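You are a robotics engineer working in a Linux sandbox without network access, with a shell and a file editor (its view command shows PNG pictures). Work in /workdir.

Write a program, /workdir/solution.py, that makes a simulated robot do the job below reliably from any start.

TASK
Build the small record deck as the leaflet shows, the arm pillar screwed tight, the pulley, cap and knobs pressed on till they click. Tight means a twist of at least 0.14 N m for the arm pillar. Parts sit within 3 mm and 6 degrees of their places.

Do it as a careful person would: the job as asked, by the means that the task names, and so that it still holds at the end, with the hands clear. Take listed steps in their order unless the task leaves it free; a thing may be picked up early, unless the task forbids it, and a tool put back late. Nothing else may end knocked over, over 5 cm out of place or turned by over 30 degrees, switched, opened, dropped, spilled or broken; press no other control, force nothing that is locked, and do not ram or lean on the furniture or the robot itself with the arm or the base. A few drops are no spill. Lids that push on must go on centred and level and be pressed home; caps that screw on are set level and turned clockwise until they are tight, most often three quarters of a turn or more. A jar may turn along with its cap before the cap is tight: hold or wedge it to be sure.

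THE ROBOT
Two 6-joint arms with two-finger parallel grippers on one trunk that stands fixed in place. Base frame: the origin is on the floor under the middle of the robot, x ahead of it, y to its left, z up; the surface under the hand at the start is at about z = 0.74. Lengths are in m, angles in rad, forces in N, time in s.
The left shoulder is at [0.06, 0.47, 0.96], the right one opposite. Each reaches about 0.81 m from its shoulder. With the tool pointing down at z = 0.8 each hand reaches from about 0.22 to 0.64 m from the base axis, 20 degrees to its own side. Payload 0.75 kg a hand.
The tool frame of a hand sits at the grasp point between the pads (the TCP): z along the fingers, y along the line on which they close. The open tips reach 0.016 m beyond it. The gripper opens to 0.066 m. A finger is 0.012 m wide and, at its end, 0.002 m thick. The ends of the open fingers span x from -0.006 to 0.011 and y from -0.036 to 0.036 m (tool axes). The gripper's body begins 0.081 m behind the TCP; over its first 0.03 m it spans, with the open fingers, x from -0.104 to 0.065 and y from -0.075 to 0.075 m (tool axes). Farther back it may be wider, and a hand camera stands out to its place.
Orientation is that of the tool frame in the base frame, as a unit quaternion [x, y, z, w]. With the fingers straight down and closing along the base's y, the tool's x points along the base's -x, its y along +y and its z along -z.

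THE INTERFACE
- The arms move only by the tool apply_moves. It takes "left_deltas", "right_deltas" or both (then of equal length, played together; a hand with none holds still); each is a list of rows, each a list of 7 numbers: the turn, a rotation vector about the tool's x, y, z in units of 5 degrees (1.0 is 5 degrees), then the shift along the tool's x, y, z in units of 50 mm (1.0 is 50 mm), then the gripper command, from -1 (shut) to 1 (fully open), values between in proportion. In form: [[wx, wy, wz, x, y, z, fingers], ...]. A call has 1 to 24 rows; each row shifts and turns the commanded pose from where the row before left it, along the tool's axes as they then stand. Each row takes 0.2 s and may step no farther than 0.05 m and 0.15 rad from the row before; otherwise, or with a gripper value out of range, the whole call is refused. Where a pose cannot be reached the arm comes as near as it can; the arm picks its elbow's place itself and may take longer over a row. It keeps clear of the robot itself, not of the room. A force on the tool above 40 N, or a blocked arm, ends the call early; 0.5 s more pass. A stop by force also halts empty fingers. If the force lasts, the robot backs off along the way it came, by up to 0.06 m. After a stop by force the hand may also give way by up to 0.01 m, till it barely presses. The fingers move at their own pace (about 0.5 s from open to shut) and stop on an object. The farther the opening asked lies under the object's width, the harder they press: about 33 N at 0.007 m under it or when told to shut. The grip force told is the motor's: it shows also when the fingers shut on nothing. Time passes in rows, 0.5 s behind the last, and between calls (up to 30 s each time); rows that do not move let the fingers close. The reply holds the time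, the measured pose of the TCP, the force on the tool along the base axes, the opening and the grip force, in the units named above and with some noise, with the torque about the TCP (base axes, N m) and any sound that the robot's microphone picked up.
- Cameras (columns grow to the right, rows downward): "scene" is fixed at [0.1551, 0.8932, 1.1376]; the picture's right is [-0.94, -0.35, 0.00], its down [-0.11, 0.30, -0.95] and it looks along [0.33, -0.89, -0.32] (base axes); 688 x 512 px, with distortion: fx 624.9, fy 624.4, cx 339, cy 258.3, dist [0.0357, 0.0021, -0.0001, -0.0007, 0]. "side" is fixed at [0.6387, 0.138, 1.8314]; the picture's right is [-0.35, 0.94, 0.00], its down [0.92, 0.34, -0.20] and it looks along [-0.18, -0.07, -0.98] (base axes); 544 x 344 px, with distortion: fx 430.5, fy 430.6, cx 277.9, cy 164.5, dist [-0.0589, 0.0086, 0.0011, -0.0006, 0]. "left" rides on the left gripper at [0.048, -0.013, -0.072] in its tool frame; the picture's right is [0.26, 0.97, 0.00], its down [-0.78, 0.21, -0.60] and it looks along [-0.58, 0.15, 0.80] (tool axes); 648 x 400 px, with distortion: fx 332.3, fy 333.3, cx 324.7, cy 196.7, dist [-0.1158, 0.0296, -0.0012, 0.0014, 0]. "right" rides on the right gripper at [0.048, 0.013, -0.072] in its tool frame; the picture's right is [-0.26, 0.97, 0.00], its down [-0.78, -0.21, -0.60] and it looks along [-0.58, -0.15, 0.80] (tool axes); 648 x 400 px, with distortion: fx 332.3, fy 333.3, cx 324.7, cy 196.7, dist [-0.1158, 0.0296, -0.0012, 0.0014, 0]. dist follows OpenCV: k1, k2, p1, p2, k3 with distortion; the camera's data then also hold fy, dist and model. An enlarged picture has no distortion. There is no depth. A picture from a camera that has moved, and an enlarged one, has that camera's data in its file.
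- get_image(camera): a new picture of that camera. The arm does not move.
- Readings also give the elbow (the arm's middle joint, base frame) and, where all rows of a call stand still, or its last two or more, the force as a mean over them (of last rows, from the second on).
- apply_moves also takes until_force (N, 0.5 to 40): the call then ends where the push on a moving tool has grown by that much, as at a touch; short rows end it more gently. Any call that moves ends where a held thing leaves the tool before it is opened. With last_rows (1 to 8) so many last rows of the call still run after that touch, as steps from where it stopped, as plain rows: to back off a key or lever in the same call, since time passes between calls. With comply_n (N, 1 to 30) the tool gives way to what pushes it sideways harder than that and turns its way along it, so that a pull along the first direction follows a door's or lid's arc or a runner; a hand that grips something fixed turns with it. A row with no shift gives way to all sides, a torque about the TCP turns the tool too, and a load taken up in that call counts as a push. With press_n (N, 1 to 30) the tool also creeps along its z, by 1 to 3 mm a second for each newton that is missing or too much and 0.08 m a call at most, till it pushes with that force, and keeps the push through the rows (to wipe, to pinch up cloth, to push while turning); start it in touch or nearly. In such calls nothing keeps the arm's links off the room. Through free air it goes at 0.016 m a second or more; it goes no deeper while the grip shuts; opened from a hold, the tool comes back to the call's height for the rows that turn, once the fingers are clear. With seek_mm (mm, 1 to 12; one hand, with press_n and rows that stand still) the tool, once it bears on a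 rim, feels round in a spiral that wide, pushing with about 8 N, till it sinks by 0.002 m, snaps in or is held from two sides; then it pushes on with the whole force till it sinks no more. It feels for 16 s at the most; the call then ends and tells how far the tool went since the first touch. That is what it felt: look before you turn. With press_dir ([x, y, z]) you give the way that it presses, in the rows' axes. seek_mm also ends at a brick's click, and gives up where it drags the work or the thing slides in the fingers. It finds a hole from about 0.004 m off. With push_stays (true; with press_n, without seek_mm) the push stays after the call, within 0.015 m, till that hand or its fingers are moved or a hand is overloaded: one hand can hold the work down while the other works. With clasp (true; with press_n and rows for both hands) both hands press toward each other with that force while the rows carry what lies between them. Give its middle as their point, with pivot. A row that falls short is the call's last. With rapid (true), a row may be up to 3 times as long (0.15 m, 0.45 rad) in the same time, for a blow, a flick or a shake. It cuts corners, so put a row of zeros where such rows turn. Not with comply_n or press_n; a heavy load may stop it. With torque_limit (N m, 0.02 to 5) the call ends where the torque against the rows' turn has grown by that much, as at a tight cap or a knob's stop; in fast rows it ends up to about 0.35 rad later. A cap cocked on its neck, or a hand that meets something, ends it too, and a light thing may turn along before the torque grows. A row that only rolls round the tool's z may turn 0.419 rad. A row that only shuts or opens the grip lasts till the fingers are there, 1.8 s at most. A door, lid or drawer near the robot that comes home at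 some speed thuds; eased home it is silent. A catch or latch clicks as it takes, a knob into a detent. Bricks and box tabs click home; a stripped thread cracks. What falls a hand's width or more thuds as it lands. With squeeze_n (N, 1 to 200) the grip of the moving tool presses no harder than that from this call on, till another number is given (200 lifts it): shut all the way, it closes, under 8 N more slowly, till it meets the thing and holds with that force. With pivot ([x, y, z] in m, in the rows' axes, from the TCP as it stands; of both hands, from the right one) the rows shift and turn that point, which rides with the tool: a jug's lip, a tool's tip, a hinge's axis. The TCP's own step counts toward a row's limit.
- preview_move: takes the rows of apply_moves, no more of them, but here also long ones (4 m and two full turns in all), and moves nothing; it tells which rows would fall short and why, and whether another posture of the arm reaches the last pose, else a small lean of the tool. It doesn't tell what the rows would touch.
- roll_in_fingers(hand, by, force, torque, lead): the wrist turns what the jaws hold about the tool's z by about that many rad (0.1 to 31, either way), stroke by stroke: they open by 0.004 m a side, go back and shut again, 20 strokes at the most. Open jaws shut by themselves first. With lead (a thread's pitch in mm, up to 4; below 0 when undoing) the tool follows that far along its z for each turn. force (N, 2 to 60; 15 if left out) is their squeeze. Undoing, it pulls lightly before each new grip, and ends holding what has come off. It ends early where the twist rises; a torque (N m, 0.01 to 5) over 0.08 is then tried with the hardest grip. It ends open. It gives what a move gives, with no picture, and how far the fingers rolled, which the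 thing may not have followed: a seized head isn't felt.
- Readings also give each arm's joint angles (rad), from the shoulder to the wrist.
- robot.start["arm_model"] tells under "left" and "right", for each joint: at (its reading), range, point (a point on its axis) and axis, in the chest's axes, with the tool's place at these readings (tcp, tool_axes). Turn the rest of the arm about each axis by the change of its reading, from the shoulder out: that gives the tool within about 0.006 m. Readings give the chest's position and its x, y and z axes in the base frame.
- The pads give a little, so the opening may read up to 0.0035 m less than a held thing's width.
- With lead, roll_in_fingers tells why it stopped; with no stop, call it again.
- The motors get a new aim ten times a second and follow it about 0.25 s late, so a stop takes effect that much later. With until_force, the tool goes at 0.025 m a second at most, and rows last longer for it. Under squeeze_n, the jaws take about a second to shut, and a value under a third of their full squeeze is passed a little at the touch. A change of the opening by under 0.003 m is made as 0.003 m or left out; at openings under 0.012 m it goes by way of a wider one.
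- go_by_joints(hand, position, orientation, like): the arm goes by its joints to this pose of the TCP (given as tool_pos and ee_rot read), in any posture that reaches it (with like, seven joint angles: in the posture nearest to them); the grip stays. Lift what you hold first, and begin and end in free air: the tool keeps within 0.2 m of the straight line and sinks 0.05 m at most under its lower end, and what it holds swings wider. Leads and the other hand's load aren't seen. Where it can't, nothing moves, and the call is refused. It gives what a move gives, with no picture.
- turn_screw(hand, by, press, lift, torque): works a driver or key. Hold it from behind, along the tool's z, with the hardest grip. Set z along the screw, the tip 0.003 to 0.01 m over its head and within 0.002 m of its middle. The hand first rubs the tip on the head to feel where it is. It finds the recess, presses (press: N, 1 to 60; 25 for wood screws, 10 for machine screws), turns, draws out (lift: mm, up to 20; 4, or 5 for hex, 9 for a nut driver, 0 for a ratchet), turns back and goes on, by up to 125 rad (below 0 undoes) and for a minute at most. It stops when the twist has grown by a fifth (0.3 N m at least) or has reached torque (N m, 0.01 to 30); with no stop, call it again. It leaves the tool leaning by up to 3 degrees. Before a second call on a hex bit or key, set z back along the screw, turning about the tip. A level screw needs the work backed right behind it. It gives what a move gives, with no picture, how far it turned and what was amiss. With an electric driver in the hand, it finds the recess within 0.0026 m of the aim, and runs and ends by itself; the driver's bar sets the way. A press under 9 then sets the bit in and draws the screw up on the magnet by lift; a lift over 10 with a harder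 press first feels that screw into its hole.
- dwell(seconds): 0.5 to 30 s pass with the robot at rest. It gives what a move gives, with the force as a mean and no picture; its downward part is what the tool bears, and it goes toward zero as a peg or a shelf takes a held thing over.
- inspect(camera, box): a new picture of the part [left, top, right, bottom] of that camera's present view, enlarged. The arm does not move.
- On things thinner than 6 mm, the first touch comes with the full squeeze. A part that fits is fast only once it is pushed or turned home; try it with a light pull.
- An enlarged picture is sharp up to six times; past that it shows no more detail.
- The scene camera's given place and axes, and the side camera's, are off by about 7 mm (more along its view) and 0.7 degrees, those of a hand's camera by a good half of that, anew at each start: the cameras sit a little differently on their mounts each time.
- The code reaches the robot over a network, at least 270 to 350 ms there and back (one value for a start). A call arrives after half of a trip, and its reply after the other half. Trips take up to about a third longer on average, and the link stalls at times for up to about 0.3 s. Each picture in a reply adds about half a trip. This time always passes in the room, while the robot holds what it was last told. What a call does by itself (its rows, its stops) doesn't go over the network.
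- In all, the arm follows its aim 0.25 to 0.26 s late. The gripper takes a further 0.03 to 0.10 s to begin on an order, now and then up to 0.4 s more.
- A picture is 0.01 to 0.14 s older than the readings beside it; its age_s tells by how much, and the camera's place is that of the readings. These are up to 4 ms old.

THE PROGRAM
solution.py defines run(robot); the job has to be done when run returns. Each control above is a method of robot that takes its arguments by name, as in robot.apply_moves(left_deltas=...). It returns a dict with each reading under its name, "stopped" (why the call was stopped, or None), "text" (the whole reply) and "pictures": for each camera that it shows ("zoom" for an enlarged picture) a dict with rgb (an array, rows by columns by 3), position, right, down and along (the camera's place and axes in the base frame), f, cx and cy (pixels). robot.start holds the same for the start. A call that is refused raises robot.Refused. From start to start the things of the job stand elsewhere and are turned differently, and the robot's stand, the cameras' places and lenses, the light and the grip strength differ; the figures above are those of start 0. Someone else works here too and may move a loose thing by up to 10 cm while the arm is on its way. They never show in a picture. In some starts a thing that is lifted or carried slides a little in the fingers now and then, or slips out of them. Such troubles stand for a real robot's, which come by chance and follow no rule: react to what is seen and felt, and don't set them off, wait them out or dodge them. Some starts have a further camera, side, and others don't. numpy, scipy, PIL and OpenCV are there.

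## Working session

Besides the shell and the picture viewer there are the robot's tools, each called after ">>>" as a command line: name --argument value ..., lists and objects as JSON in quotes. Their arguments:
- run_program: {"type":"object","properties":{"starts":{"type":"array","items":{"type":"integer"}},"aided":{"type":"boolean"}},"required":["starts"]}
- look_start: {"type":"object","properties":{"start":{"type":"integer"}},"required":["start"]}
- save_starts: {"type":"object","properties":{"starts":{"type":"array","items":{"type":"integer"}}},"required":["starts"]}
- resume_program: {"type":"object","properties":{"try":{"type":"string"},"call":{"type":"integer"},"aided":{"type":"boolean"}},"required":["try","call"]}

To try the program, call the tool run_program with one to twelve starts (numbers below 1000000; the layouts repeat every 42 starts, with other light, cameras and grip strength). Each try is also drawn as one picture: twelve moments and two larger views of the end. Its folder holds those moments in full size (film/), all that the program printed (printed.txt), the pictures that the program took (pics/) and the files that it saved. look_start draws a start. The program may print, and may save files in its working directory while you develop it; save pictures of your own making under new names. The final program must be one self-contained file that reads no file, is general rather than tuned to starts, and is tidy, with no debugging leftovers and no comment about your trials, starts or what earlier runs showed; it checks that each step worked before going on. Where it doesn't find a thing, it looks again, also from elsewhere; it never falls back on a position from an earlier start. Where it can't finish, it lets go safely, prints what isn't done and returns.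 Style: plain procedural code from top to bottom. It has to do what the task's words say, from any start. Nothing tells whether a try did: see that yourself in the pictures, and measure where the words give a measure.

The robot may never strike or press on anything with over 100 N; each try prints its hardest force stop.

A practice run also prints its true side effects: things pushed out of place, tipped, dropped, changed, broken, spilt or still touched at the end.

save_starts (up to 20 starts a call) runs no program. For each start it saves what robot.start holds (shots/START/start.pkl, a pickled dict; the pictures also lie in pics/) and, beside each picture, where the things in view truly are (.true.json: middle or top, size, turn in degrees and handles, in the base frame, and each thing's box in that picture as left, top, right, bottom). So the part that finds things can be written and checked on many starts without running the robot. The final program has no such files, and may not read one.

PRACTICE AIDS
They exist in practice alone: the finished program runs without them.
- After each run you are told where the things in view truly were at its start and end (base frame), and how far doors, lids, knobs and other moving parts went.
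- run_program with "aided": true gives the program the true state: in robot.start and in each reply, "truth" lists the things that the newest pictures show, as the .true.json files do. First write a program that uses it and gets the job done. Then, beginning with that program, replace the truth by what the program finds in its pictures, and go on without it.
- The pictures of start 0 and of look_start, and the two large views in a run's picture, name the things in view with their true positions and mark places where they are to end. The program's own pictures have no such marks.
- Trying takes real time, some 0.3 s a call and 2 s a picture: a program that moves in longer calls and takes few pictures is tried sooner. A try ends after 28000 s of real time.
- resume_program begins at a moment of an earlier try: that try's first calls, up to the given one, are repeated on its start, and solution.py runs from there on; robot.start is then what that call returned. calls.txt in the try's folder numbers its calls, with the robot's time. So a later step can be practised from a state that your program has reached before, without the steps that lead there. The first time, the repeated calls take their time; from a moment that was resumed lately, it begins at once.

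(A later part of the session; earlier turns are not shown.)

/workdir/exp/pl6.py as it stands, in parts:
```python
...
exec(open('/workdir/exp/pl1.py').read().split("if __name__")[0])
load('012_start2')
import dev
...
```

```bash
cd /workdir && diff -ru src_042 src | head -700
```

```text
diff -ru src_042/d_arms.py src/d_arms.py
--- src_042/d_arms.py	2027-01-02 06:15:26.090143252 +0000
+++ src/d_arms.py	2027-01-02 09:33:49.695289348 +0000
@@ -69,6 +69,16 @@
     return (lever[:, 0] * axes[:, 1] - lever[:, 1] * axes[:, 0])[1:] / (0.4, 0.3, 0.06, 0.06, 0.015)
 
 
+def overload(arm, T, mass):
+    """By how many kg m the arm and a mass in its hand bear on the shoulder more than its motor raises with ease,
+    for one tool pose or a stack of them. From 0.1 on it can only hold the arm or lower it."""
+    q = joints_for(arm, T)
+    elbow = UPPER_ARM[0] * np.cos(q[..., 1]) + UPPER_ARM[2] * np.sin(q[..., 1])
+    wrist = elbow + FOREARM * np.sin(q[..., 1] + q[..., 2])
+    hand = wrist + HAND * (T[..., 0, 2] * np.cos(q[..., 0]) + T[..., 1, 2] * np.sin(q[..., 0]))
+    return np.clip(0.925 * elbow + 0.903 * wrist + (0.514 + mass) * hand - 1.145, 0, None)
+
+
 def joint_errors(arm, q, calibration):
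     own = calibration[arm.state]
     return own[:6] + np.r_[0, own[6:11] * gravity_levers(arm, q)]
diff -ru src_042/f_motion.py src/f_motion.py
--- src_042/f_motion.py	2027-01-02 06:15:26.090161622 +0000
+++ src/f_motion.py	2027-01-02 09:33:49.696350939 +0000
@@ -228,13 +228,37 @@
 
 
+def ease_shoulder(arm, ground, points):
+    """Raises a heavy part by the elbow alone, then swings it inward round the wrist till the shoulder can take over."""
+    def excess(q):
+        return overload(arm, chain(arm, q)[0], arm.held.mass)
+
+    if not arm.held.mass or excess(arm.q) < 0.08:
+        return
+    elbows = np.linspace(arm.q[2], min(arm.q[2], JOINT_LOW[2]), 8)
+    wrists = [chain(arm, np.r_[arm.q[:2], elbow, arm.q[3:]])[2][-1] for elbow in elbows]
+    rise, paths = [joints_for(arm, shifted(chain(arm, arm.q)[0], wrist - wrists[0])) for wrist in wrists], []
+    for turn in (-0.08, 0.08):
+        path = rise.copy()
+        while excess(path[-1]) > 0.02:
+            q = joints_for(arm, turned_about(chain(arm, path[-1])[0], wrists[-1], turn))
+            if out_of_range([path[-1], q], 0.2) or clearance(ground, true_tool(arm, q), points, ROOMY) < 0:
+                break
+            path.append(q)
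+        paths.append(path)
+    path = min(paths, key=lambda path: excess(path[-1]) + 0.0005 * len(path))
+    note('ease', None, None, [], (excess(arm.q), excess(path[-1]), arm.q, path[-1]))
+    must(follow(arm, paced(arm, path, 0.015), free=False))
+
+
 def travel(arm, goal):
     """Swings the joints to these readings, in an arch high enough to clear everything."""
     gaps = np.linspace(arm.gap, arm.opening, 1 if arm.held else int(abs(arm.opening - arm.gap) / (8 * MM)) + 2)
     points = np.unique(np.vstack([hand_points(gap)[0] for gap in gaps]), axis=0)
+    ground = ground_map(bodies())
     if arm.held:
         points = np.r_[points, carry(arm.grasp, arm.held.skin)]
-    ground = ground_map(bodies())
+        ease_shoulder(arm, ground, points)
     up, down = way_up(arm, arm.q, ground, points), way_up(arm, goal, ground, points)[::-1]
     if norm(true_tool(arm, goal)[:2, 3] - true_tool(arm)[:2, 3]) < 0.004 and np.abs(goal - arm.q).max() < 0.15:
         up, down = up[:1], down[-1:]
diff -ru src_042/h_parts.py src/h_parts.py
--- src_042/h_parts.py	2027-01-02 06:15:26.090249662 +0000
+++ src/h_parts.py	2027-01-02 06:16:16.292382100 +0000
@@ -8,6 +8,7 @@
 GRASP_TILTS = np.array([0, 10, 18, 25, 32, 38, 42, 45, 48, 54, 65, 78, 90]) * DEG
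 PAD_POINTS = np.array([(3, 0, 4), (3.3, 0, 8), (3.6, 0, 11)]) * MM
 FINGER_ROOM = 12 * MM
+MASSES = {"platter": 0.3, "weight": 0.1}  # kg; the other parts are too light to matter.
 PEDESTAL = cylinder(20, -12, 0, "green")  # The tone arm waits on a stand as wide as its hub; the fingers must stay above it.
 
 
@@ -43,7 +44,7 @@
         shape=shape, middle=middle, skin=skin(shape, (8 if name == "platter" else 5) * MM), seat=seat, depth=depth * MM,
         radius=np.linalg.norm(shape.corners - middle, axis=1).max(), grasps=grasps, stances=stances,
         symmetries=np.array(symmetries), round=turns > 4, two_faced=two_faced, base=base, way=way, mouth=np.array(mouth) * MM,
-        fastening=fastening, stands=name not in ("spindle", "rest"), level=way[2] == 0,
+        fastening=fastening, stands=name not in ("spindle", "rest"), level=way[2] == 0, mass=MASSES.get(name, 0),
         pose=None, mounted=False, fastened=False, done=False, last_seen=None, not_at=[], places=None, move=None,
         mishaps=np.zeros((2, len(grasps.poses))), efforts=0, doubts=0, vain_searches=0, looked_ahead=False)
 
diff -ru src_042/i_planning.py src/i_planning.py
--- src_042/i_planning.py	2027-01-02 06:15:26.090268002 +0000
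+++ src/i_planning.py	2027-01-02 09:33:49.696539369 +0000
@@ -57,9 +57,17 @@
             alike = tools[grasps.widths == width]
             costs[n, grasps.widths == width] = tool_costs(
                 arm, alike.reshape(-1, 4, 4), width + liberty[2], ground, approach).reshape(alike.shape[:2])
+        if part.mass:  # It is best held near the shoulder, and not rolled over on its way.
+            roll = (joints_for(arm, tools) - arm.q)[..., 3::2].sum(-1) * (arm.held is part)
+            costs[n] += overload(arm, tools, part.mass) + 0.3 * part.mass * np.clip(np.abs(roll) - 1, 0, None)
     return costs.min(2) + liberty[0], tools[np.arange(len(tools)), costs.argmin(2)]
 
 
+def lifting_costs(part, tools):
+    """For each arm and grasp: what speaks against raising the part from these tool poses."""
+    return (part.mass > 0) * np.array([overload(arm, own, part.mass) / 0.06 for arm, own in zip(S.arms, tools)]) ** 2
+
+
 def seat_costs(part, grasps, ground):
     """The costs of holding the part at its seat; a hand that lies nearly flat can't guide it straight down."""
     costs, tools = grasp_costs(part, grasps, base_pose(part) @ part.seat, ground, run_in(part))
@@ -67,18 +75,20 @@
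 
 
 def free_spots(part, ground):
-    """Level places with room for the part, first those that both arms reach best."""
+    """Level places with room for the part, first those that both arms reach best. A wide part may overhang an edge."""
     spots = []
     for height in (S.board[2, 3], plinth_pose()[2, 3]):
-        room = cv2.distanceTransform((np.abs(ground[EXACT] - height) < 0.7 * MM).astype(np.uint8), cv2.DIST_L2, 5) * MM
-        grid = np.argwhere(room[::8, ::8] > min(part.radius, 0.04) + 0.008) * 8
-        spots.append(np.c_[grid * MM + MAP_CORNER, np.full(len(grid), height), np.minimum(room[tuple(grid.T)], 0.07)])
+        level, clear = (cv2.distanceTransform((rise < 0.7 * MM).astype(np.uint8), cv2.DIST_L2, 5) * MM
+                        for rise in (np.abs(ground[EXACT] - height), ground[EXACT] - height))
+        grid = np.argwhere(level[::8, ::8] > min(part.radius, 0.04) + 0.008) * 8
+        cramped = part.round * (clear[tuple(grid.T)] < part.radius + 0.008)
+        spots.append(np.c_[grid * MM + MAP_CORNER, np.full(len(grid), height), 2 * cramped - 1.5 * np.minimum(level[tuple(grid.T)], 0.07)])
     spots, chosen = np.vstack(spots), []
     if not len(spots):
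         raise Setback("there is no room to put it down")
     distances = np.array([np.linalg.norm(spots[:, :2] - arm.shoulder[:2], axis=1) for arm in S.arms])
     for unease in [distances.max(0)] * 4 + [np.abs(own - 0.5) for own in distances] * 2:
-        unease = unease - 1.5 * spots[:, 3]
+        unease = unease + spots[:, 3]
         for spot in chosen:
             unease = unease + (np.linalg.norm(spots[:, :3] - spot, axis=1) < 0.05)
         chosen.append(spots[unease.argmin(), :3])
@@ -94,12 +104,13 @@
             for R in headings(part, stance, 12) if stance is not UPRIGHT or part.stands else []:
                 pose = resting(part, R, spot)
                 if clearance(ground, pose, part.skin, ROOMY) > -5 * MM:
-                    places.append(SimpleNamespace(pose=pose, risk=1.3 if part.round and abs(R[2, 2]) < 0.5 else 1.0,
-                                                  costs=grasp_costs(part, part.grasps, pose, ground)[0]))
+                    costs, tools = grasp_costs(part, part.grasps, pose, ground)
+                    places.append(SimpleNamespace(pose=pose, costs=costs, lifting=lifting_costs(part, tools),
+                                                  risk=1.3 if part.round and abs(R[2, 2]) < 0.5 else 1.0))
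     ahead = seat_costs(part, part.grasps, ground)[0]
     for _ in range(4):
         for place in places:
-            place.ahead = place.risk + (place.costs + ahead + part.grasps.costs).min()
+            place.ahead = place.risk + (place.costs + place.lifting + ahead + part.grasps.costs).min()
             ahead = np.minimum(ahead, place.costs + place.ahead)
     return places, ahead
 
@@ -113,7 +124,7 @@
         return None
     for liberty in LIBERTIES:
         start, tools = grasp_costs(part, part.grasps, pose, ground, run_in(part) if part.mounted else -EZ * LIFT, liberty)
-        start = start + part.grasps.costs + part.mishaps
+        start = start + lifting_costs(part, tools) + part.grasps.costs + part.mishaps
         if places is None and (start + ahead).min() > FAIR_COST:
             places, ahead = stop_overs(part, ground)
         n, grasp = np.unravel_index((start + ahead).argmin(), ahead.shape)
diff -ru src_042/k_handling.py src/k_handling.py
--- src_042/k_handling.py	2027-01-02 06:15:26.090321442 +0000
+++ src/k_handling.py	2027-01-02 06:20:04.907414368 +0000
@@ -147,7 +147,8 @@
     goal = shifted(true_tool(arm), way_out)
     for share in (0.6, 0):
         must(glide(arm, shifted(goal, -share * way_out), stride=0.006, free=False))
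-        if miss_of(arm, goal, np.zeros(3), unit(way_out))[1] > share * norm(way_out) + 7 * MM and force_on(arm) @ unit(way_out) < -14:
+        short = miss_of(arm, goal, np.zeros(3), unit(way_out))[1] - share * norm(way_out)
+        if short > (7 if force_on(arm) @ unit(way_out) < -14 else 20) * MM:
             let_go(arm)
             raise Setback("it does not come away")
     part.pose, part.mounted, part.fastened = None, False, False
@@ -178,8 +179,19 @@
     let_go(arm)
 
 
+def set_down(arm):
+    """Lowers the held part by feel onto what is under it and lets go."""
+    ground = ground_map(bodies())
+    for _ in range(40):
+        if force_on(arm)[2] > 6 or clearance(ground, true_tool(arm), *hand_points(arm.gap)) < 2 * MM:
+            break
+        must(nudge(arm, np.zeros(3), -EZ * 3.5 * MM, -EZ, free=False))
+    arm.held.last_seen = true_tool(arm)[:3, 3]
+    let_go(arm)
+
+
 def put_aside(arm):
-    """Lowers the held part onto a free spot by feel, however it sits in the fingers."""
+    """Takes the held part to a free spot and sets it down there, however it sits in the fingers."""
     part, ground, now = arm.held, ground_map(bodies()), true_tool(arm)
     points = np.r_[carry(arm.grasp, part.skin), hand_points(arm.gap)[0]]
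     options = []
@@ -188,15 +200,9 @@
         turns += [(1.5, tool_turned(heading(spot - arm.shoulder), tilt)) for tilt in GRASP_TILTS[:9]]
         tools = np.array([frame(spot + EZ * (0.012 - (points @ R[2]).min()), R) for _, R in turns])
         costs = tool_costs(arm, tools, arm.gap + FINGER_ROOM, ground, -EZ * 0.01) + [cost for cost, _ in turns]
-        options.append((costs.min(), tools[costs.argmin()], spot))
-    _, tool, spot = min(options, key=lambda option: option[0])
-    go(arm, tool)
-    for _ in range(12):
-        if force_on(arm)[2] > 6 or carry(true_tool(arm), FINGER_SKIN)[:, 2].min() < spot[2] + 2 * MM:
-            break
-        must(nudge(arm, np.zeros(3), -EZ * 3.5 * MM, -EZ, free=False))
-    part.last_seen = spot
-    let_go(arm)
+        options.append((costs.min(), tools[costs.argmin()]))
+    go(arm, min(options, key=lambda option: option[0])[1])
+    set_down(arm)
 
 
 # ---------------------------------------------------------------- mounting
diff -ru src_042/m_room.py src/m_room.py
--- src_042/m_room.py	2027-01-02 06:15:26.090358842 +0000
+++ src/m_room.py	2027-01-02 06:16:16.296305473 +0000
@@ -5,7 +5,7 @@
 
 FEET = np.array([(x, y, 0) for x in (-122, 122) for y in (-82, 82)]) * MM
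 MOST_SHIFT, MOST_TURN = 0.04, 20 * DEG
-POST = SimpleNamespace(symmetries=np.array([np.eye(4), END_FOR_END]),
+POST = SimpleNamespace(symmetries=np.array([np.eye(4), END_FOR_END]), mass=0,
                        grasps=grasps_of(cylinder(3, -10, 0, "metal").solids, [((0, 0, -3.5), EX, 6)]))
 
 
diff -ru src_042/n_job.py src/n_job.py
--- src_042/n_job.py	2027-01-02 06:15:26.090374643 +0000
+++ src/n_job.py	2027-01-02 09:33:49.697058469 +0000
@@ -167,18 +167,18 @@
         mount_all()
 
 
-def clear_hand(arm):
+def clear_hand(arm, at_once):
     if arm.held and arm.held.pose is not None:
         let_go(arm)
     elif arm.held:
-        put_aside(arm)
+        (set_down if at_once else put_aside)(arm)
     park(arm)
 
 
 def clear_hands():
     for arm in sorted(S.arms, key=lambda arm: arm.held is None):
-        for _ in range(3):
-            if attempt(arm.name + " hand", clear_hand, arm):
+        for at_once in (False, False, True, True):
+            if attempt(arm.name + " hand", clear_hand, arm, at_once):
                 break
 
 
```

```bash
cd /workdir && sed -i "s/^load('012_start2')/load('012_start2')\nfor a in S.arms: a.q=PARKED.copy()/" exp/pl6.py exp/pl4.py exp/pl5.py && grep -n "PARKED" src/*.py | head && cat py && time ./py exp/pl6.py $(seq 0 41) 2>&1 | tail -50
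```

```text
src/f_motion.py:12:PARKED = np.array([0, -0.45, 1.75, 0, 1.5, 0])
src/f_motion.py:288:    if np.abs(arm.q - PARKED).max() > 0.1:
src/f_motion.py:289:        travel(arm, PARKED)
src/g_looking.py:308:    for arm in sorted(S.arms, key=lambda arm: -np.abs(arm.q - PARKED).max()):
#!/bin/bash
cd /workdir; rm -f tmp/a.png; PYTHONPATH=/workdir:$PYTHONPATH OPENBLAS_NUM_THREADS=1 exec python3 "$@"
0 L32(0.00)>0.13 tilt 3 [ease 47 rows to 0.02]
1 L32(0.00)>0.06 tilt 6 
2 L38(0.00)>0.21 tilt 7 [ease 46 rows to 0.05]
3 L32(0.00)>0.09 tilt 4 
4 L38(0.00)>0.16 tilt 6 [ease 46 rows to 0.01]
5 L32(0.00)>0.09 tilt 4 
6 L54(0.05)>0.19 tilt 0 [ease 37 rows to 0.05]
7 L32(0.00)>0.11 tilt 4 [ease 43 rows to 0.01]
8 L32(0.00)>0.15 tilt 4 [ease 48 rows to 0.01]
9 L32(0.00)>0.11 tilt 4 [ease 40 rows to 0.02]
10 L32(0.00)>0.07 tilt 5 
11 L45(0.00)>0.22 tilt 5 [ease 43 rows to 0.06]
12 L25(0.00)>0.06 tilt 2 
13 L32(0.00)>0.16 tilt 3 [ease 47 rows to 0.02]
14 L32(0.00)>0.08 tilt 4 
15 L32(0.00)>0.09 tilt 4 
16 L18(0.00)>0.00 tilt 1 
17 L25(0.00)>0.03 tilt 3 
18 L32(0.00)>0.05 tilt 5 
19 L45(0.00)>0.23 tilt 7 [ease 43 rows to 0.06]
20 L32(0.00)>0.09 tilt 4 
21 L45(0.00)>0.21 tilt 3 [ease 42 rows to 0.05]
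22 L25(0.00)>0.03 tilt 3 
23 L45(0.00)>0.23 tilt 4 [ease 42 rows to 0.06]
24 L32(0.00)>0.15 tilt 3 [ease 48 rows to 0.02]
25 L32(0.00)>0.16 tilt 2 [ease 47 rows to 0.02]
26 L54(0.00)>0.21 tilt 2 [ease 41 rows to 0.05]
27 L45(0.00)>0.21 tilt 2 [ease 40 rows to 0.06]
28 L25(0.00)>0.06 tilt 2 
29 L25(0.00)>0.03 tilt 1 
30 L38(0.00)>0.16 tilt 7 [ease 50 rows to 0.02]
31 L48(0.00)>0.26 tilt 5 [ease 42 rows to 0.07]
32 L32(0.00)>0.12 tilt 4 [ease 43 rows to 0.02]
33 L54(0.04)>0.27 tilt 90 [ease 40 rows to 0.08]
34 L25(0.01)>0.00 tilt 0 R54(0.05)>0.00 tilt 0 
35 L25(0.00)>0.05 tilt 1 
36 L18(0.00)>0.01 tilt 0 
37 L10(0.00)>0.01 tilt 0 
38 L32(0.00)>0.09 tilt 2 
39 L45(0.01)>0.20 tilt 2 [ease 43 rows to 0.04]
40 L32(0.00)>0.07 tilt 4 
41 L18(0.00)>0.01 tilt 2 
real	1m7.073s
user	1m5.875s
sys	0m1.168s
```

```bash
cd /workdir && cat src/d_arms.py src/f_motion.py
```

```text
# ---------------------------------------------------------------- the arms' geometry and its errors
# Joint vectors are (waist, shoulder, elbow, forearm roll, wrist pitch, wrist roll), signed as the right arm reads them.

SHOULDERS = {"left": np.array([0.06, 0.47, 0.96]), "right": np.array([0.06, -0.47, 0.96])}
JOINT_SIGNS = {"left": np.array([-1, 1, 1, -1, 1, -1]), "right": np.ones(6)}
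UPPER_ARM, FOREARM, HAND = np.array([0.05955, 0, 0.3]), 0.3, 0.1998
TOOL_AXES = np.array([[0, 0, 1], [0, 1, 0], [-1, 0, 0]])
# Usable ranges: they leave out the stretched elbow and the straight wrist.
JOINT_LOW, JOINT_HIGH = np.array([-1.7, -1.2, 0.45, -2.4, 0.3, -2.9]), np.array([1.7, 1.17, 2.85, 2.4, 1.95, 2.9])

# The calibration holds, for each arm, six joint offsets, five joints' give under gravity and a twist of the tool;
# then the plinth's x, y, z and heading. These are the spreads before anything is seen.
ARM_SPREADS = np.r_[0.03, 0.015, 0.015, 0.06, 0.06, 0.08, [0.006] * 5, [1.5 * MM] * 3, [0.3 * DEG] * 3]
PLINTH_SPREADS = np.array([0.03, 0.03, 0.003, 0.2])
PLINTH_STATE = slice(2 * len(ARM_SPREADS), None)
TABLE_HEIGHT = 0.74

S = SimpleNamespace()  # All that is known of the robot and the job.


class Setback(Exception):
    """Something did not go as intended; the step is tried again."""


def chain(arm, q):
    """The tool's pose, and the joints' axes and points, at these joint angles."""
    waist = rot(EZ * q[0])
    upper = waist @ rot(EY * q[1])
    fore = upper @ rot(EY * (q[2] - np.pi / 2))
    wrist = fore @ rot(EX * q[3]) @ rot(EY * q[4])
    elbow_at = arm.shoulder + upper @ UPPER_ARM
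    wrist_at = elbow_at + fore[:, 0] * FOREARM
    tool = frame(wrist_at + wrist[:, 0] * HAND, wrist @ rot(EX * q[5]) @ TOOL_AXES)
    axes = np.array([EZ, waist[:, 1], waist[:, 1], fore[:, 0], wrist[:, 1], wrist[:, 0]])
    return tool, axes, np.array([arm.shoulder] * 2 + [elbow_at] + [wrist_at] * 3)


def joints_for(arm, T):
    """The joint angles for one tool pose or a stack of them; a pose too far away gives a stretched elbow."""
    wrist = T[..., :3, 3] - T[..., :3, 2] * HAND - arm.shoulder
    waist, out = np.arctan2(wrist[..., 1], wrist[..., 0]), np.hypot(wrist[..., 0], wrist[..., 1])
    span, upper = np.hypot(out, wrist[..., 2]), norm(UPPER_ARM)
    rise = np.arctan2(wrist[..., 2], out) + np.arccos(
        np.clip((upper ** 2 + span ** 2 - FOREARM ** 2) / (2 * upper * span), -1, 1))
    slope = np.arctan2(wrist[..., 2] - upper * np.sin(rise), out - upper * np.cos(rise))
    shoulder = np.arctan2(UPPER_ARM[2], UPPER_ARM[0]) - rise
    along = np.stack([np.cos(waist) * np.cos(slope), np.sin(waist) * np.cos(slope), np.sin(slope)], -1)
    across = np.stack([-np.sin(waist), np.cos(waist), 0 * waist], -1)
    M = np.stack([along, across, np.cross(along, across)], -2) @ T[..., :3, :3] @ TOOL_AXES.T
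    return np.stack([waist, shoulder, np.pi / 2 - slope - shoulder, np.arctan2(M[..., 1, 0], -M[..., 2, 0]),
                     np.arccos(np.clip(M[..., 0, 0], -1, 1)), np.arctan2(M[..., 0, 1], M[..., 0, 2])], -1)


def joints_at(arm, T, near):
    """Sharpens coarsely read joint angles with a pose that was read beside them."""
    tool, axes, points = chain(arm, near)
    weights = np.r_[[1 / (0.05 * MM)] * 3, [1 / 0.001] * 3]
    slopes = np.c_[np.cross(axes, tool[:3, 3] - points), axes].T * weights[:, None]
    return near + np.linalg.solve(slopes.T @ slopes + np.eye(6) / 0.001 ** 2,
                                  slopes.T @ (twist_between(tool, T) * weights))


def gravity_levers(arm, q):
    """The load of gravity on each joint but the waist, as a share of the usual."""
    tool, axes, points = chain(arm, q)
    lever = carry(tool, (-0.015, 0, -0.11)) - points
    return (lever[:, 0] * axes[:, 1] - lever[:, 1] * axes[:, 0])[1:] / (0.4, 0.3, 0.06, 0.06, 0.015)


def overload(arm, T, mass):
    """By how many kg m the arm and a mass in its hand bear on the shoulder more than its motor raises with ease,
    for one tool pose or a stack of them. From 0.1 on it can only hold the arm or lower it."""
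    q = joints_for(arm, T)
    elbow = UPPER_ARM[0] * np.cos(q[..., 1]) + UPPER_ARM[2] * np.sin(q[..., 1])
    wrist = elbow + FOREARM * np.sin(q[..., 1] + q[..., 2])
    hand = wrist + HAND * (T[..., 0, 2] * np.cos(q[..., 0]) + T[..., 1, 2] * np.sin(q[..., 0]))
    return np.clip(0.925 * elbow + 0.903 * wrist + (0.514 + mass) * hand - 1.145, 0, None)


def joint_errors(arm, q, calibration):
    own = calibration[arm.state]
    return own[:6] + np.r_[0, own[6:11] * gravity_levers(arm, q)]


def tool_error(arm, calibration):
    return nudged(np.eye(4), calibration[arm.state][11:])


def true_tool(arm, q=None, calibration=None):
    """Where the tool really is when the joints read q."""
    q = arm.q if q is None else q
    calibration = S.calibration if calibration is None else calibration
    return chain(arm, q + joint_errors(arm, q, calibration))[0] @ tool_error(arm, calibration)


def reading_for(arm, T):
    """What the joints must read for the tool really to be at T."""
    q = joints_for(arm, T @ inv(tool_error(arm, S.calibration)))
    return q - joint_errors(arm, q - S.calibration[arm.state][:6], S.calibration)


def within_reach(arm, T, margin=0.0):
    q = joints_for(arm, T) - S.calibration[arm.state][:6]
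    return ((q > JOINT_LOW + margin) & (q < JOINT_HIGH - margin)).all(-1)


def plinth_pose(calibration=None):
    x, y, z, turn = (S.calibration if calibration is None else calibration)[PLINTH_STATE]
    return frame((x, y, z), rot(EZ * turn))


# ---------------------------------------------------------------- moving
# Friction keeps each joint anywhere in a band round its command. An arm's `lag` is how far each joint reads
# above its command while it turns upward; turning downward it reads a band's width higher.

FRICTION_BAND = np.array([6, 44, 14, 4, 7, 6]) * 0.001
USUAL_LAG = np.array([-2.5, 8, -3, -2, -3, -2.5]) * 0.001
LAG_RANGE = np.array([5, 18, 10, 8, 8, 6]) * 0.001
JOINT_STIFFNESS = np.array([140, 265, 227, 75, 140, 25])  # N m for each radian that a joint is held off its command.
FULL_GAP = 0.066
PARKED = np.array([0, -0.45, 1.75, 0, 1.5, 0])


def distance_to_hands(part):
    """How far the nearest hand is from a mounted or held part, or from the part that it sits on."""
    if not part.mounted:
        return 0.0 if any(arm.held is part for arm in S.arms) else np.inf
    carrier = part_named(part.base) if part.base else part
    return min(np.linalg.norm(carry(pose_of(carrier), carrier.skin) - true_tool(arm)[:3, 3], axis=1).min() for arm in S.arms)


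def listen(reply):
    """Notes when a part is heard to click home or to pop off again; it is the one that a hand is nearest to."""
    sounds = " ".join(line for line in reply.get("text", "").splitlines() if "heard" in line)
    for sound in re.findall("snap|click|pop", sounds):
        parts = [part for part in S.parts if part.fastening == "click" and part.fastened == (sound == "pop")]
        part = min(parts, key=distance_to_hands, default=None)
        if part and np.isfinite(distance_to_hands(part)):
            part.fastened, part.done, part.efforts = sound != "pop", False, 0
            note('heard', part, None, [], sound)
    return reply


def take_reading(reading):
    S.reading = listen(reading)
    for arm in S.arms:
        arm.q = joints_at(arm, read_tool(arm), np.delete(reading[arm.name + "_joint angles"], 2) * JOINT_SIGNS[arm.name])
        arm.gap = reading[arm.name + "_finger_gap"]


def read_tool(arm):
    return frame(S.reading[arm.name + "_tool_pos"], Rotation.from_quat(S.reading[arm.name + "_ee_rot"]).as_matrix())


def force_on(arm):
    return np.array(S.reading[arm.name + "_ft_force"])


def strain_for(arm, force, point):
    """How far the command must lie beyond the joints for this point of the tool to press with this force."""
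    tool, axes, points = chain(arm, arm.q)
    return np.cross(axes, carry(tool, point) - points) @ force / JOINT_STIFFNESS


def side_pull(arm, point, way):
    """A blocked point that is commanded along `way` swerves, since the joints give unevenly. This sideways shift of
    the command, for each length by which the point is held back, keeps it pressing straight."""
    tool, axes, points = chain(arm, arm.q)
    shift = strain_for(arm, way, point) @ np.cross(axes, carry(tool, point) - points)
    return shift / (shift @ way) - way


def guess_command(arm):
    """Infers the command from the readings, after a call that has set it to the measured pose."""
    bearing = strain_for(arm, -EZ * np.clip(force_on(arm)[2] - 3, 0, 8), np.zeros(3))
    arm.aim = arm.q + bearing - arm.lag - FRICTION_BAND * (0.5, 0, 0.5, 0.5, 0.5, 0.5)


def send_rows(arm, rows, **options):
    """Plays these rows; false if the call was cut short."""
    rows = [[float(value) for value in row] + [float(np.clip(2 * arm.opening / FULL_GAP - 1, -1, 1))] for row in rows]
    take_reading(S.robot.apply_moves(**{arm.name + "_deltas": rows}, **options))
    if S.reading["stopped"] or "out of reach" in S.reading["text"]:
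        guess_command(arm)
        return False
    return True


def command(arm, aims):
    """Commands these joint angles, a row each; false if the call was cut short."""
    rows = []
    for aim in aims:
        step = inv(chain(arm, arm.aim)[0]) @ chain(arm, aim)[0]
        parts = int(max(norm(step[:3, 3]) / 0.045, norm(rotvec(step[:3, :3])) / 0.14)) + 1
        poses = [chain(arm, q)[0] for q in np.linspace(arm.aim, aim, parts + 1)]
        steps = [inv(a) @ b for a, b in zip(poses, poses[1:])]
        rows += [np.r_[rotvec(s[:3, :3]) / (5 * DEG), s[:3, 3] / 0.05] for s in steps]
        arm.aim = aim
    return all(send_rows(arm, rows[first:first + 24]) for first in range(0, len(rows), 24))


def learn_lag(arm, way, gain):
    """Updates the lag of the joints that have just turned this way (1, -1 or 0 for each)."""
    strain = arm.q - arm.aim
    edge = strain - FRICTION_BAND * (way < 0)
    lag = np.clip(arm.lag + gain * (way != 0) * (edge - arm.lag), strain - FRICTION_BAND, strain)
    arm.lag = np.clip(lag, USUAL_LAG - LAG_RANGE, USUAL_LAG + LAG_RANGE)
    arm.aim = arm.aim + lag - arm.lag  # Any more than that means that the command is not where it was thought to be.


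def follow(arm, path, free=True):
    """Leads the joints through these readings, taking up the friction band wherever one turns back."""
    start = arm.q
    lag, aims, last = np.clip(start - arm.aim, arm.lag, arm.lag + FRICTION_BAND), [], start
    way = np.zeros(6)
    for q in path:
        moving = np.abs(q - last) > 0.0004
        way, last = np.where(moving, np.sign(q - last), way), np.where(moving, q, last)
        aims.append(q - np.where(way > 0, arm.lag, np.where(way < 0, arm.lag + FRICTION_BAND, lag)))
    if not command(arm, aims):
        return False
    if free:
        learn_lag(arm, way * (np.abs(path - start).max(0) > 0.002), 0.85)
    return True


def paced(arm, path, stride):
    """The path cut into rows of about this length, with shorter ones at both ends."""
    poses = [chain(arm, q)[0] for q in path]
    steps = [twist_between(a, b) for a, b in zip(poses, poses[1:])]
    run = np.r_[0, np.cumsum([max(norm(s[:3]), 0.25 * norm(s[3:])) + 1e-9 for s in steps])]
    count = int(run[-1] / stride) + 1
    strides = np.r_[0.4, np.ones(count), 0.4, 0.12, 0.04] if run[-1] > 2 * MM else np.ones(1)
    marks = np.cumsum(strides) / strides.sum() * run[-1]
    return np.array([np.interp(marks, run, joint) for joint in np.transpose(path)]).T


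def straight_path(arm, T):
    here = true_tool(arm)
    step = twist_between(here, T)
    return [arm.q] + [reading_for(arm, nudged(here, step * share)) for share in np.linspace(0, 1, 9)[1:]]


def out_of_range(path, slack):
    """Whether these joint readings jump, or end beyond the joints' usable ranges by more than the slack."""
    return ((path[-1] < JOINT_LOW - slack) | (path[-1] > JOINT_HIGH + slack / 2)).any() or np.abs(np.diff(path, axis=0)).max() > 0.5


def glide(arm, T, stride=0.012, free=True):
    """Takes the tool to T on a straight line; false if the call was cut short."""
    path = np.array(straight_path(arm, T))
    if out_of_range(path, 0.12):
        note('reach', None, None, [], (arm.name, path[0], path[-1], np.abs(np.diff(path, axis=0)).max(0), [f.name for f in traceback.extract_stack()[-5:]]))
        raise Setback("a pose is out of the arm's reach")
    return follow(arm, paced(arm, path, stride), free)


def withdraw(arm, T):
    """Draws the tool back to T, or as far toward it as the arm can."""
    path = np.array(straight_path(arm, T))
    while len(path) > 1 and out_of_range(path, 0.1):
        path = path[:-1]
    if len(path) > 1:
        follow(arm, paced(arm, path, 0.007), free=False)


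CUBE = np.stack(np.meshgrid(*[np.linspace(-1, 1, 21)] * 3), -1).reshape(-1, 3)


def nudge(arm, point, shift, way, free=True):
    """Shifts a point that rides with the tool by a few millimetres, most exactly across `way`.

    Small turns are followed unevenly, so the command is only shifted: as far as it takes with the joints' friction."""
    tool, axes, points = chain(arm, arm.q)
    per_shift = np.linalg.inv(np.c_[np.cross(axes, tool[:3, 3] - points), axes].T)[:, :3]
    lever, weights = np.cross(axes, carry(tool, point) - points), np.eye(3) - 0.7 * np.outer(way, way)
    best = shift
    for span in (7 * MM, 0.8 * MM):
        tries = best + span * CUBE
        strain = arm.q - arm.aim - tries @ per_shift.T
        turns = np.clip(strain, arm.lag, arm.lag + FRICTION_BAND) - strain
        pick = ((((turns @ lever - shift) @ weights) ** 2).sum(1) + 0.01 * ((tries - shift) ** 2).sum(1)).argmin()
        best, turn = tries[pick], turns[pick]
    aimed = chain(arm, arm.aim)[0]
    arm.aim = joints_for(arm, shifted(aimed, best))
    if not send_rows(arm, [np.r_[0, 0, 0, best @ aimed[:3, :3] / 0.1]] * 2):
        return False
    if free:
        learn_lag(arm, np.sign(turn) * (np.abs(turn) > 0.0005), 0.5)
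    return True


def must(done):
    if not done:
        raise Setback("the arm was stopped")


def miss_of(arm, T, point, way):
    """How far the point lies from where it would with the tool at T: across `way`, and short along it."""
    miss = carry(T, point) - carry(true_tool(arm), point)
    return miss - way * (miss @ way), float(miss @ way)


def close_in(arm, T, point, way, gap, tolerance, slack=3.5 * MM):
    """Creeps along `way` toward the tool pose T till the point is in line with its place, and short of it by the gap
    or up to `slack` more."""
    for _ in range(8):
        across, short = miss_of(arm, T, point, way)
        spare = short - gap
        note('close', None, None, [], np.r_[across, spare] * 1000)
        if norm(across) < tolerance and -1 * MM < spare < slack:
            return
        if force_on(arm) @ way < -17 and spare > 3 * MM:
            raise Setback("something is in the way")
        step = spare - 0.3 * slack
        must(nudge(arm, point, 0.85 * across + way * np.minimum(step, max(2 * MM, step - 2 * MM)), way))


def lean(arm, force, point):
    """Makes a point of the tool press on what it touches with this force; false if the call was cut short."""
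    strain = strain_for(arm, force, point)
    edge = np.clip(strain / 0.01, -1, 1) * (0.5, 1, 1, 0, 0, 0)
    return command(arm, np.linspace(arm.aim, arm.q + strain - arm.lag - FRICTION_BAND * (1 - edge) / 2, 4)[1:])


def set_fingers(arm, opening):
    arm.opening = float(np.clip(opening, 0, FULL_GAP))
    send_rows(arm, np.zeros((2, 6)))


def way_up(arm, q, ground, points):
    """Joint readings that lead straight up from q till these points on the tool are well clear of everything."""
    path, T = [q], true_tool(arm, q)
    while len(path) < 10 and clearance(ground, T, points, ROOMY) < 0.012 and within_reach(arm, shifted(T, EZ * 0.008), -0.05):
        T = shifted(T, EZ * 0.008)
        path.append(reading_for(arm, T))


def ease_shoulder(arm, ground, points):
    """Raises a heavy part by the elbow alone, then swings it inward round the wrist till the shoulder can take over."""
    def excess(q):
        return overload(arm, chain(arm, q)[0], arm.held.mass)

    if not arm.held.mass or excess(arm.q) < 0.08:
        return
    elbows = np.linspace(arm.q[2], min(arm.q[2], JOINT_LOW[2]), 8)
    wrists = [chain(arm, np.r_[arm.q[:2], elbow, arm.q[3:]])[2][-1] for elbow in elbows]
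    rise, paths = [joints_for(arm, shifted(chain(arm, arm.q)[0], wrist - wrists[0])) for wrist in wrists], []
    for turn in (-0.08, 0.08):
        path = rise.copy()
        while excess(path[-1]) > 0.02:
            q = joints_for(arm, turned_about(chain(arm, path[-1])[0], wrists[-1], turn))
            if out_of_range([path[-1], q], 0.2) or clearance(ground, true_tool(arm, q), points, ROOMY) < 0:
                break
            path.append(q)
        paths.append(path)
    path = min(paths, key=lambda path: excess(path[-1]) + 0.0005 * len(path))
    note('ease', None, None, [], (excess(arm.q), excess(path[-1]), arm.q, path[-1]))
    must(follow(arm, paced(arm, path, 0.015), free=False))


def travel(arm, goal):
    """Swings the joints to these readings, in an arch high enough to clear everything."""
    gaps = np.linspace(arm.gap, arm.opening, 1 if arm.held else int(abs(arm.opening - arm.gap) / (8 * MM)) + 2)
    points = np.unique(np.vstack([hand_points(gap)[0] for gap in gaps]), axis=0)
    ground = ground_map(bodies())
    if arm.held:
        points = np.r_[points, carry(arm.grasp, arm.held.skin)]
        ease_shoulder(arm, ground, points)
    up, down = way_up(arm, arm.q, ground, points), way_up(arm, goal, ground, points)[::-1]
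    if norm(true_tool(arm, goal)[:2, 3] - true_tool(arm)[:2, 3]) < 0.004 and np.abs(goal - arm.q).max() < 0.15:
        up, down = up[:1], down[-1:]
    share = np.linspace(0, 1, 61)[:, None]
    arch = np.minimum(1, 7 * np.minimum(share, 1 - share)) * np.array([0, -1, 0, 0, 0, 0])
    across = np.clip(1.2 * share - 0.1, 0, 1)
    best = None
    for height in np.arange(0, 0.65, 0.05):
        path = up[-1] + (across if height else share) * (down[0] - up[-1]) + height * arch
        tools = np.array([true_tool(arm, q) for q in path])
        free = clearance(ground, tools, points, ROOMY)
        ends = [free[end] - 0.004 + 0.5 * np.linalg.norm(tools[:, :3, 3] - tools[end, :3, 3], axis=1) for end in (0, -1)]
        lack = (np.minimum(0.012, np.minimum(*ends)) - free).max()
        if best is None or lack < best[0]:
            best = (lack, path)
        if lack <= 0:
            break
    rise, rest = paced(arm, up, 0.012)[:-2], paced(arm, np.r_[best[1], down], 0.022 if arm.held else 0.032)
    if len(rise) and len(gaps) > 2:  # The fingers stay as they are till they are clear.
        opening, arm.opening = arm.opening, arm.gap
        risen, arm.opening, rise = follow(arm, rise, free=False), opening, rise[:0]
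        must(risen)
    must(follow(arm, np.r_[rise, rest]))


def park(arm):
    if np.abs(arm.q - PARKED).max() > 0.1:
        travel(arm, PARKED)


def go(arm, T):
    """Takes the tool to T through free space, with the other arm out of the way."""
    for other in S.arms:
        if other is not arm:
            park(other)
    travel(arm, reading_for(arm, T))
```

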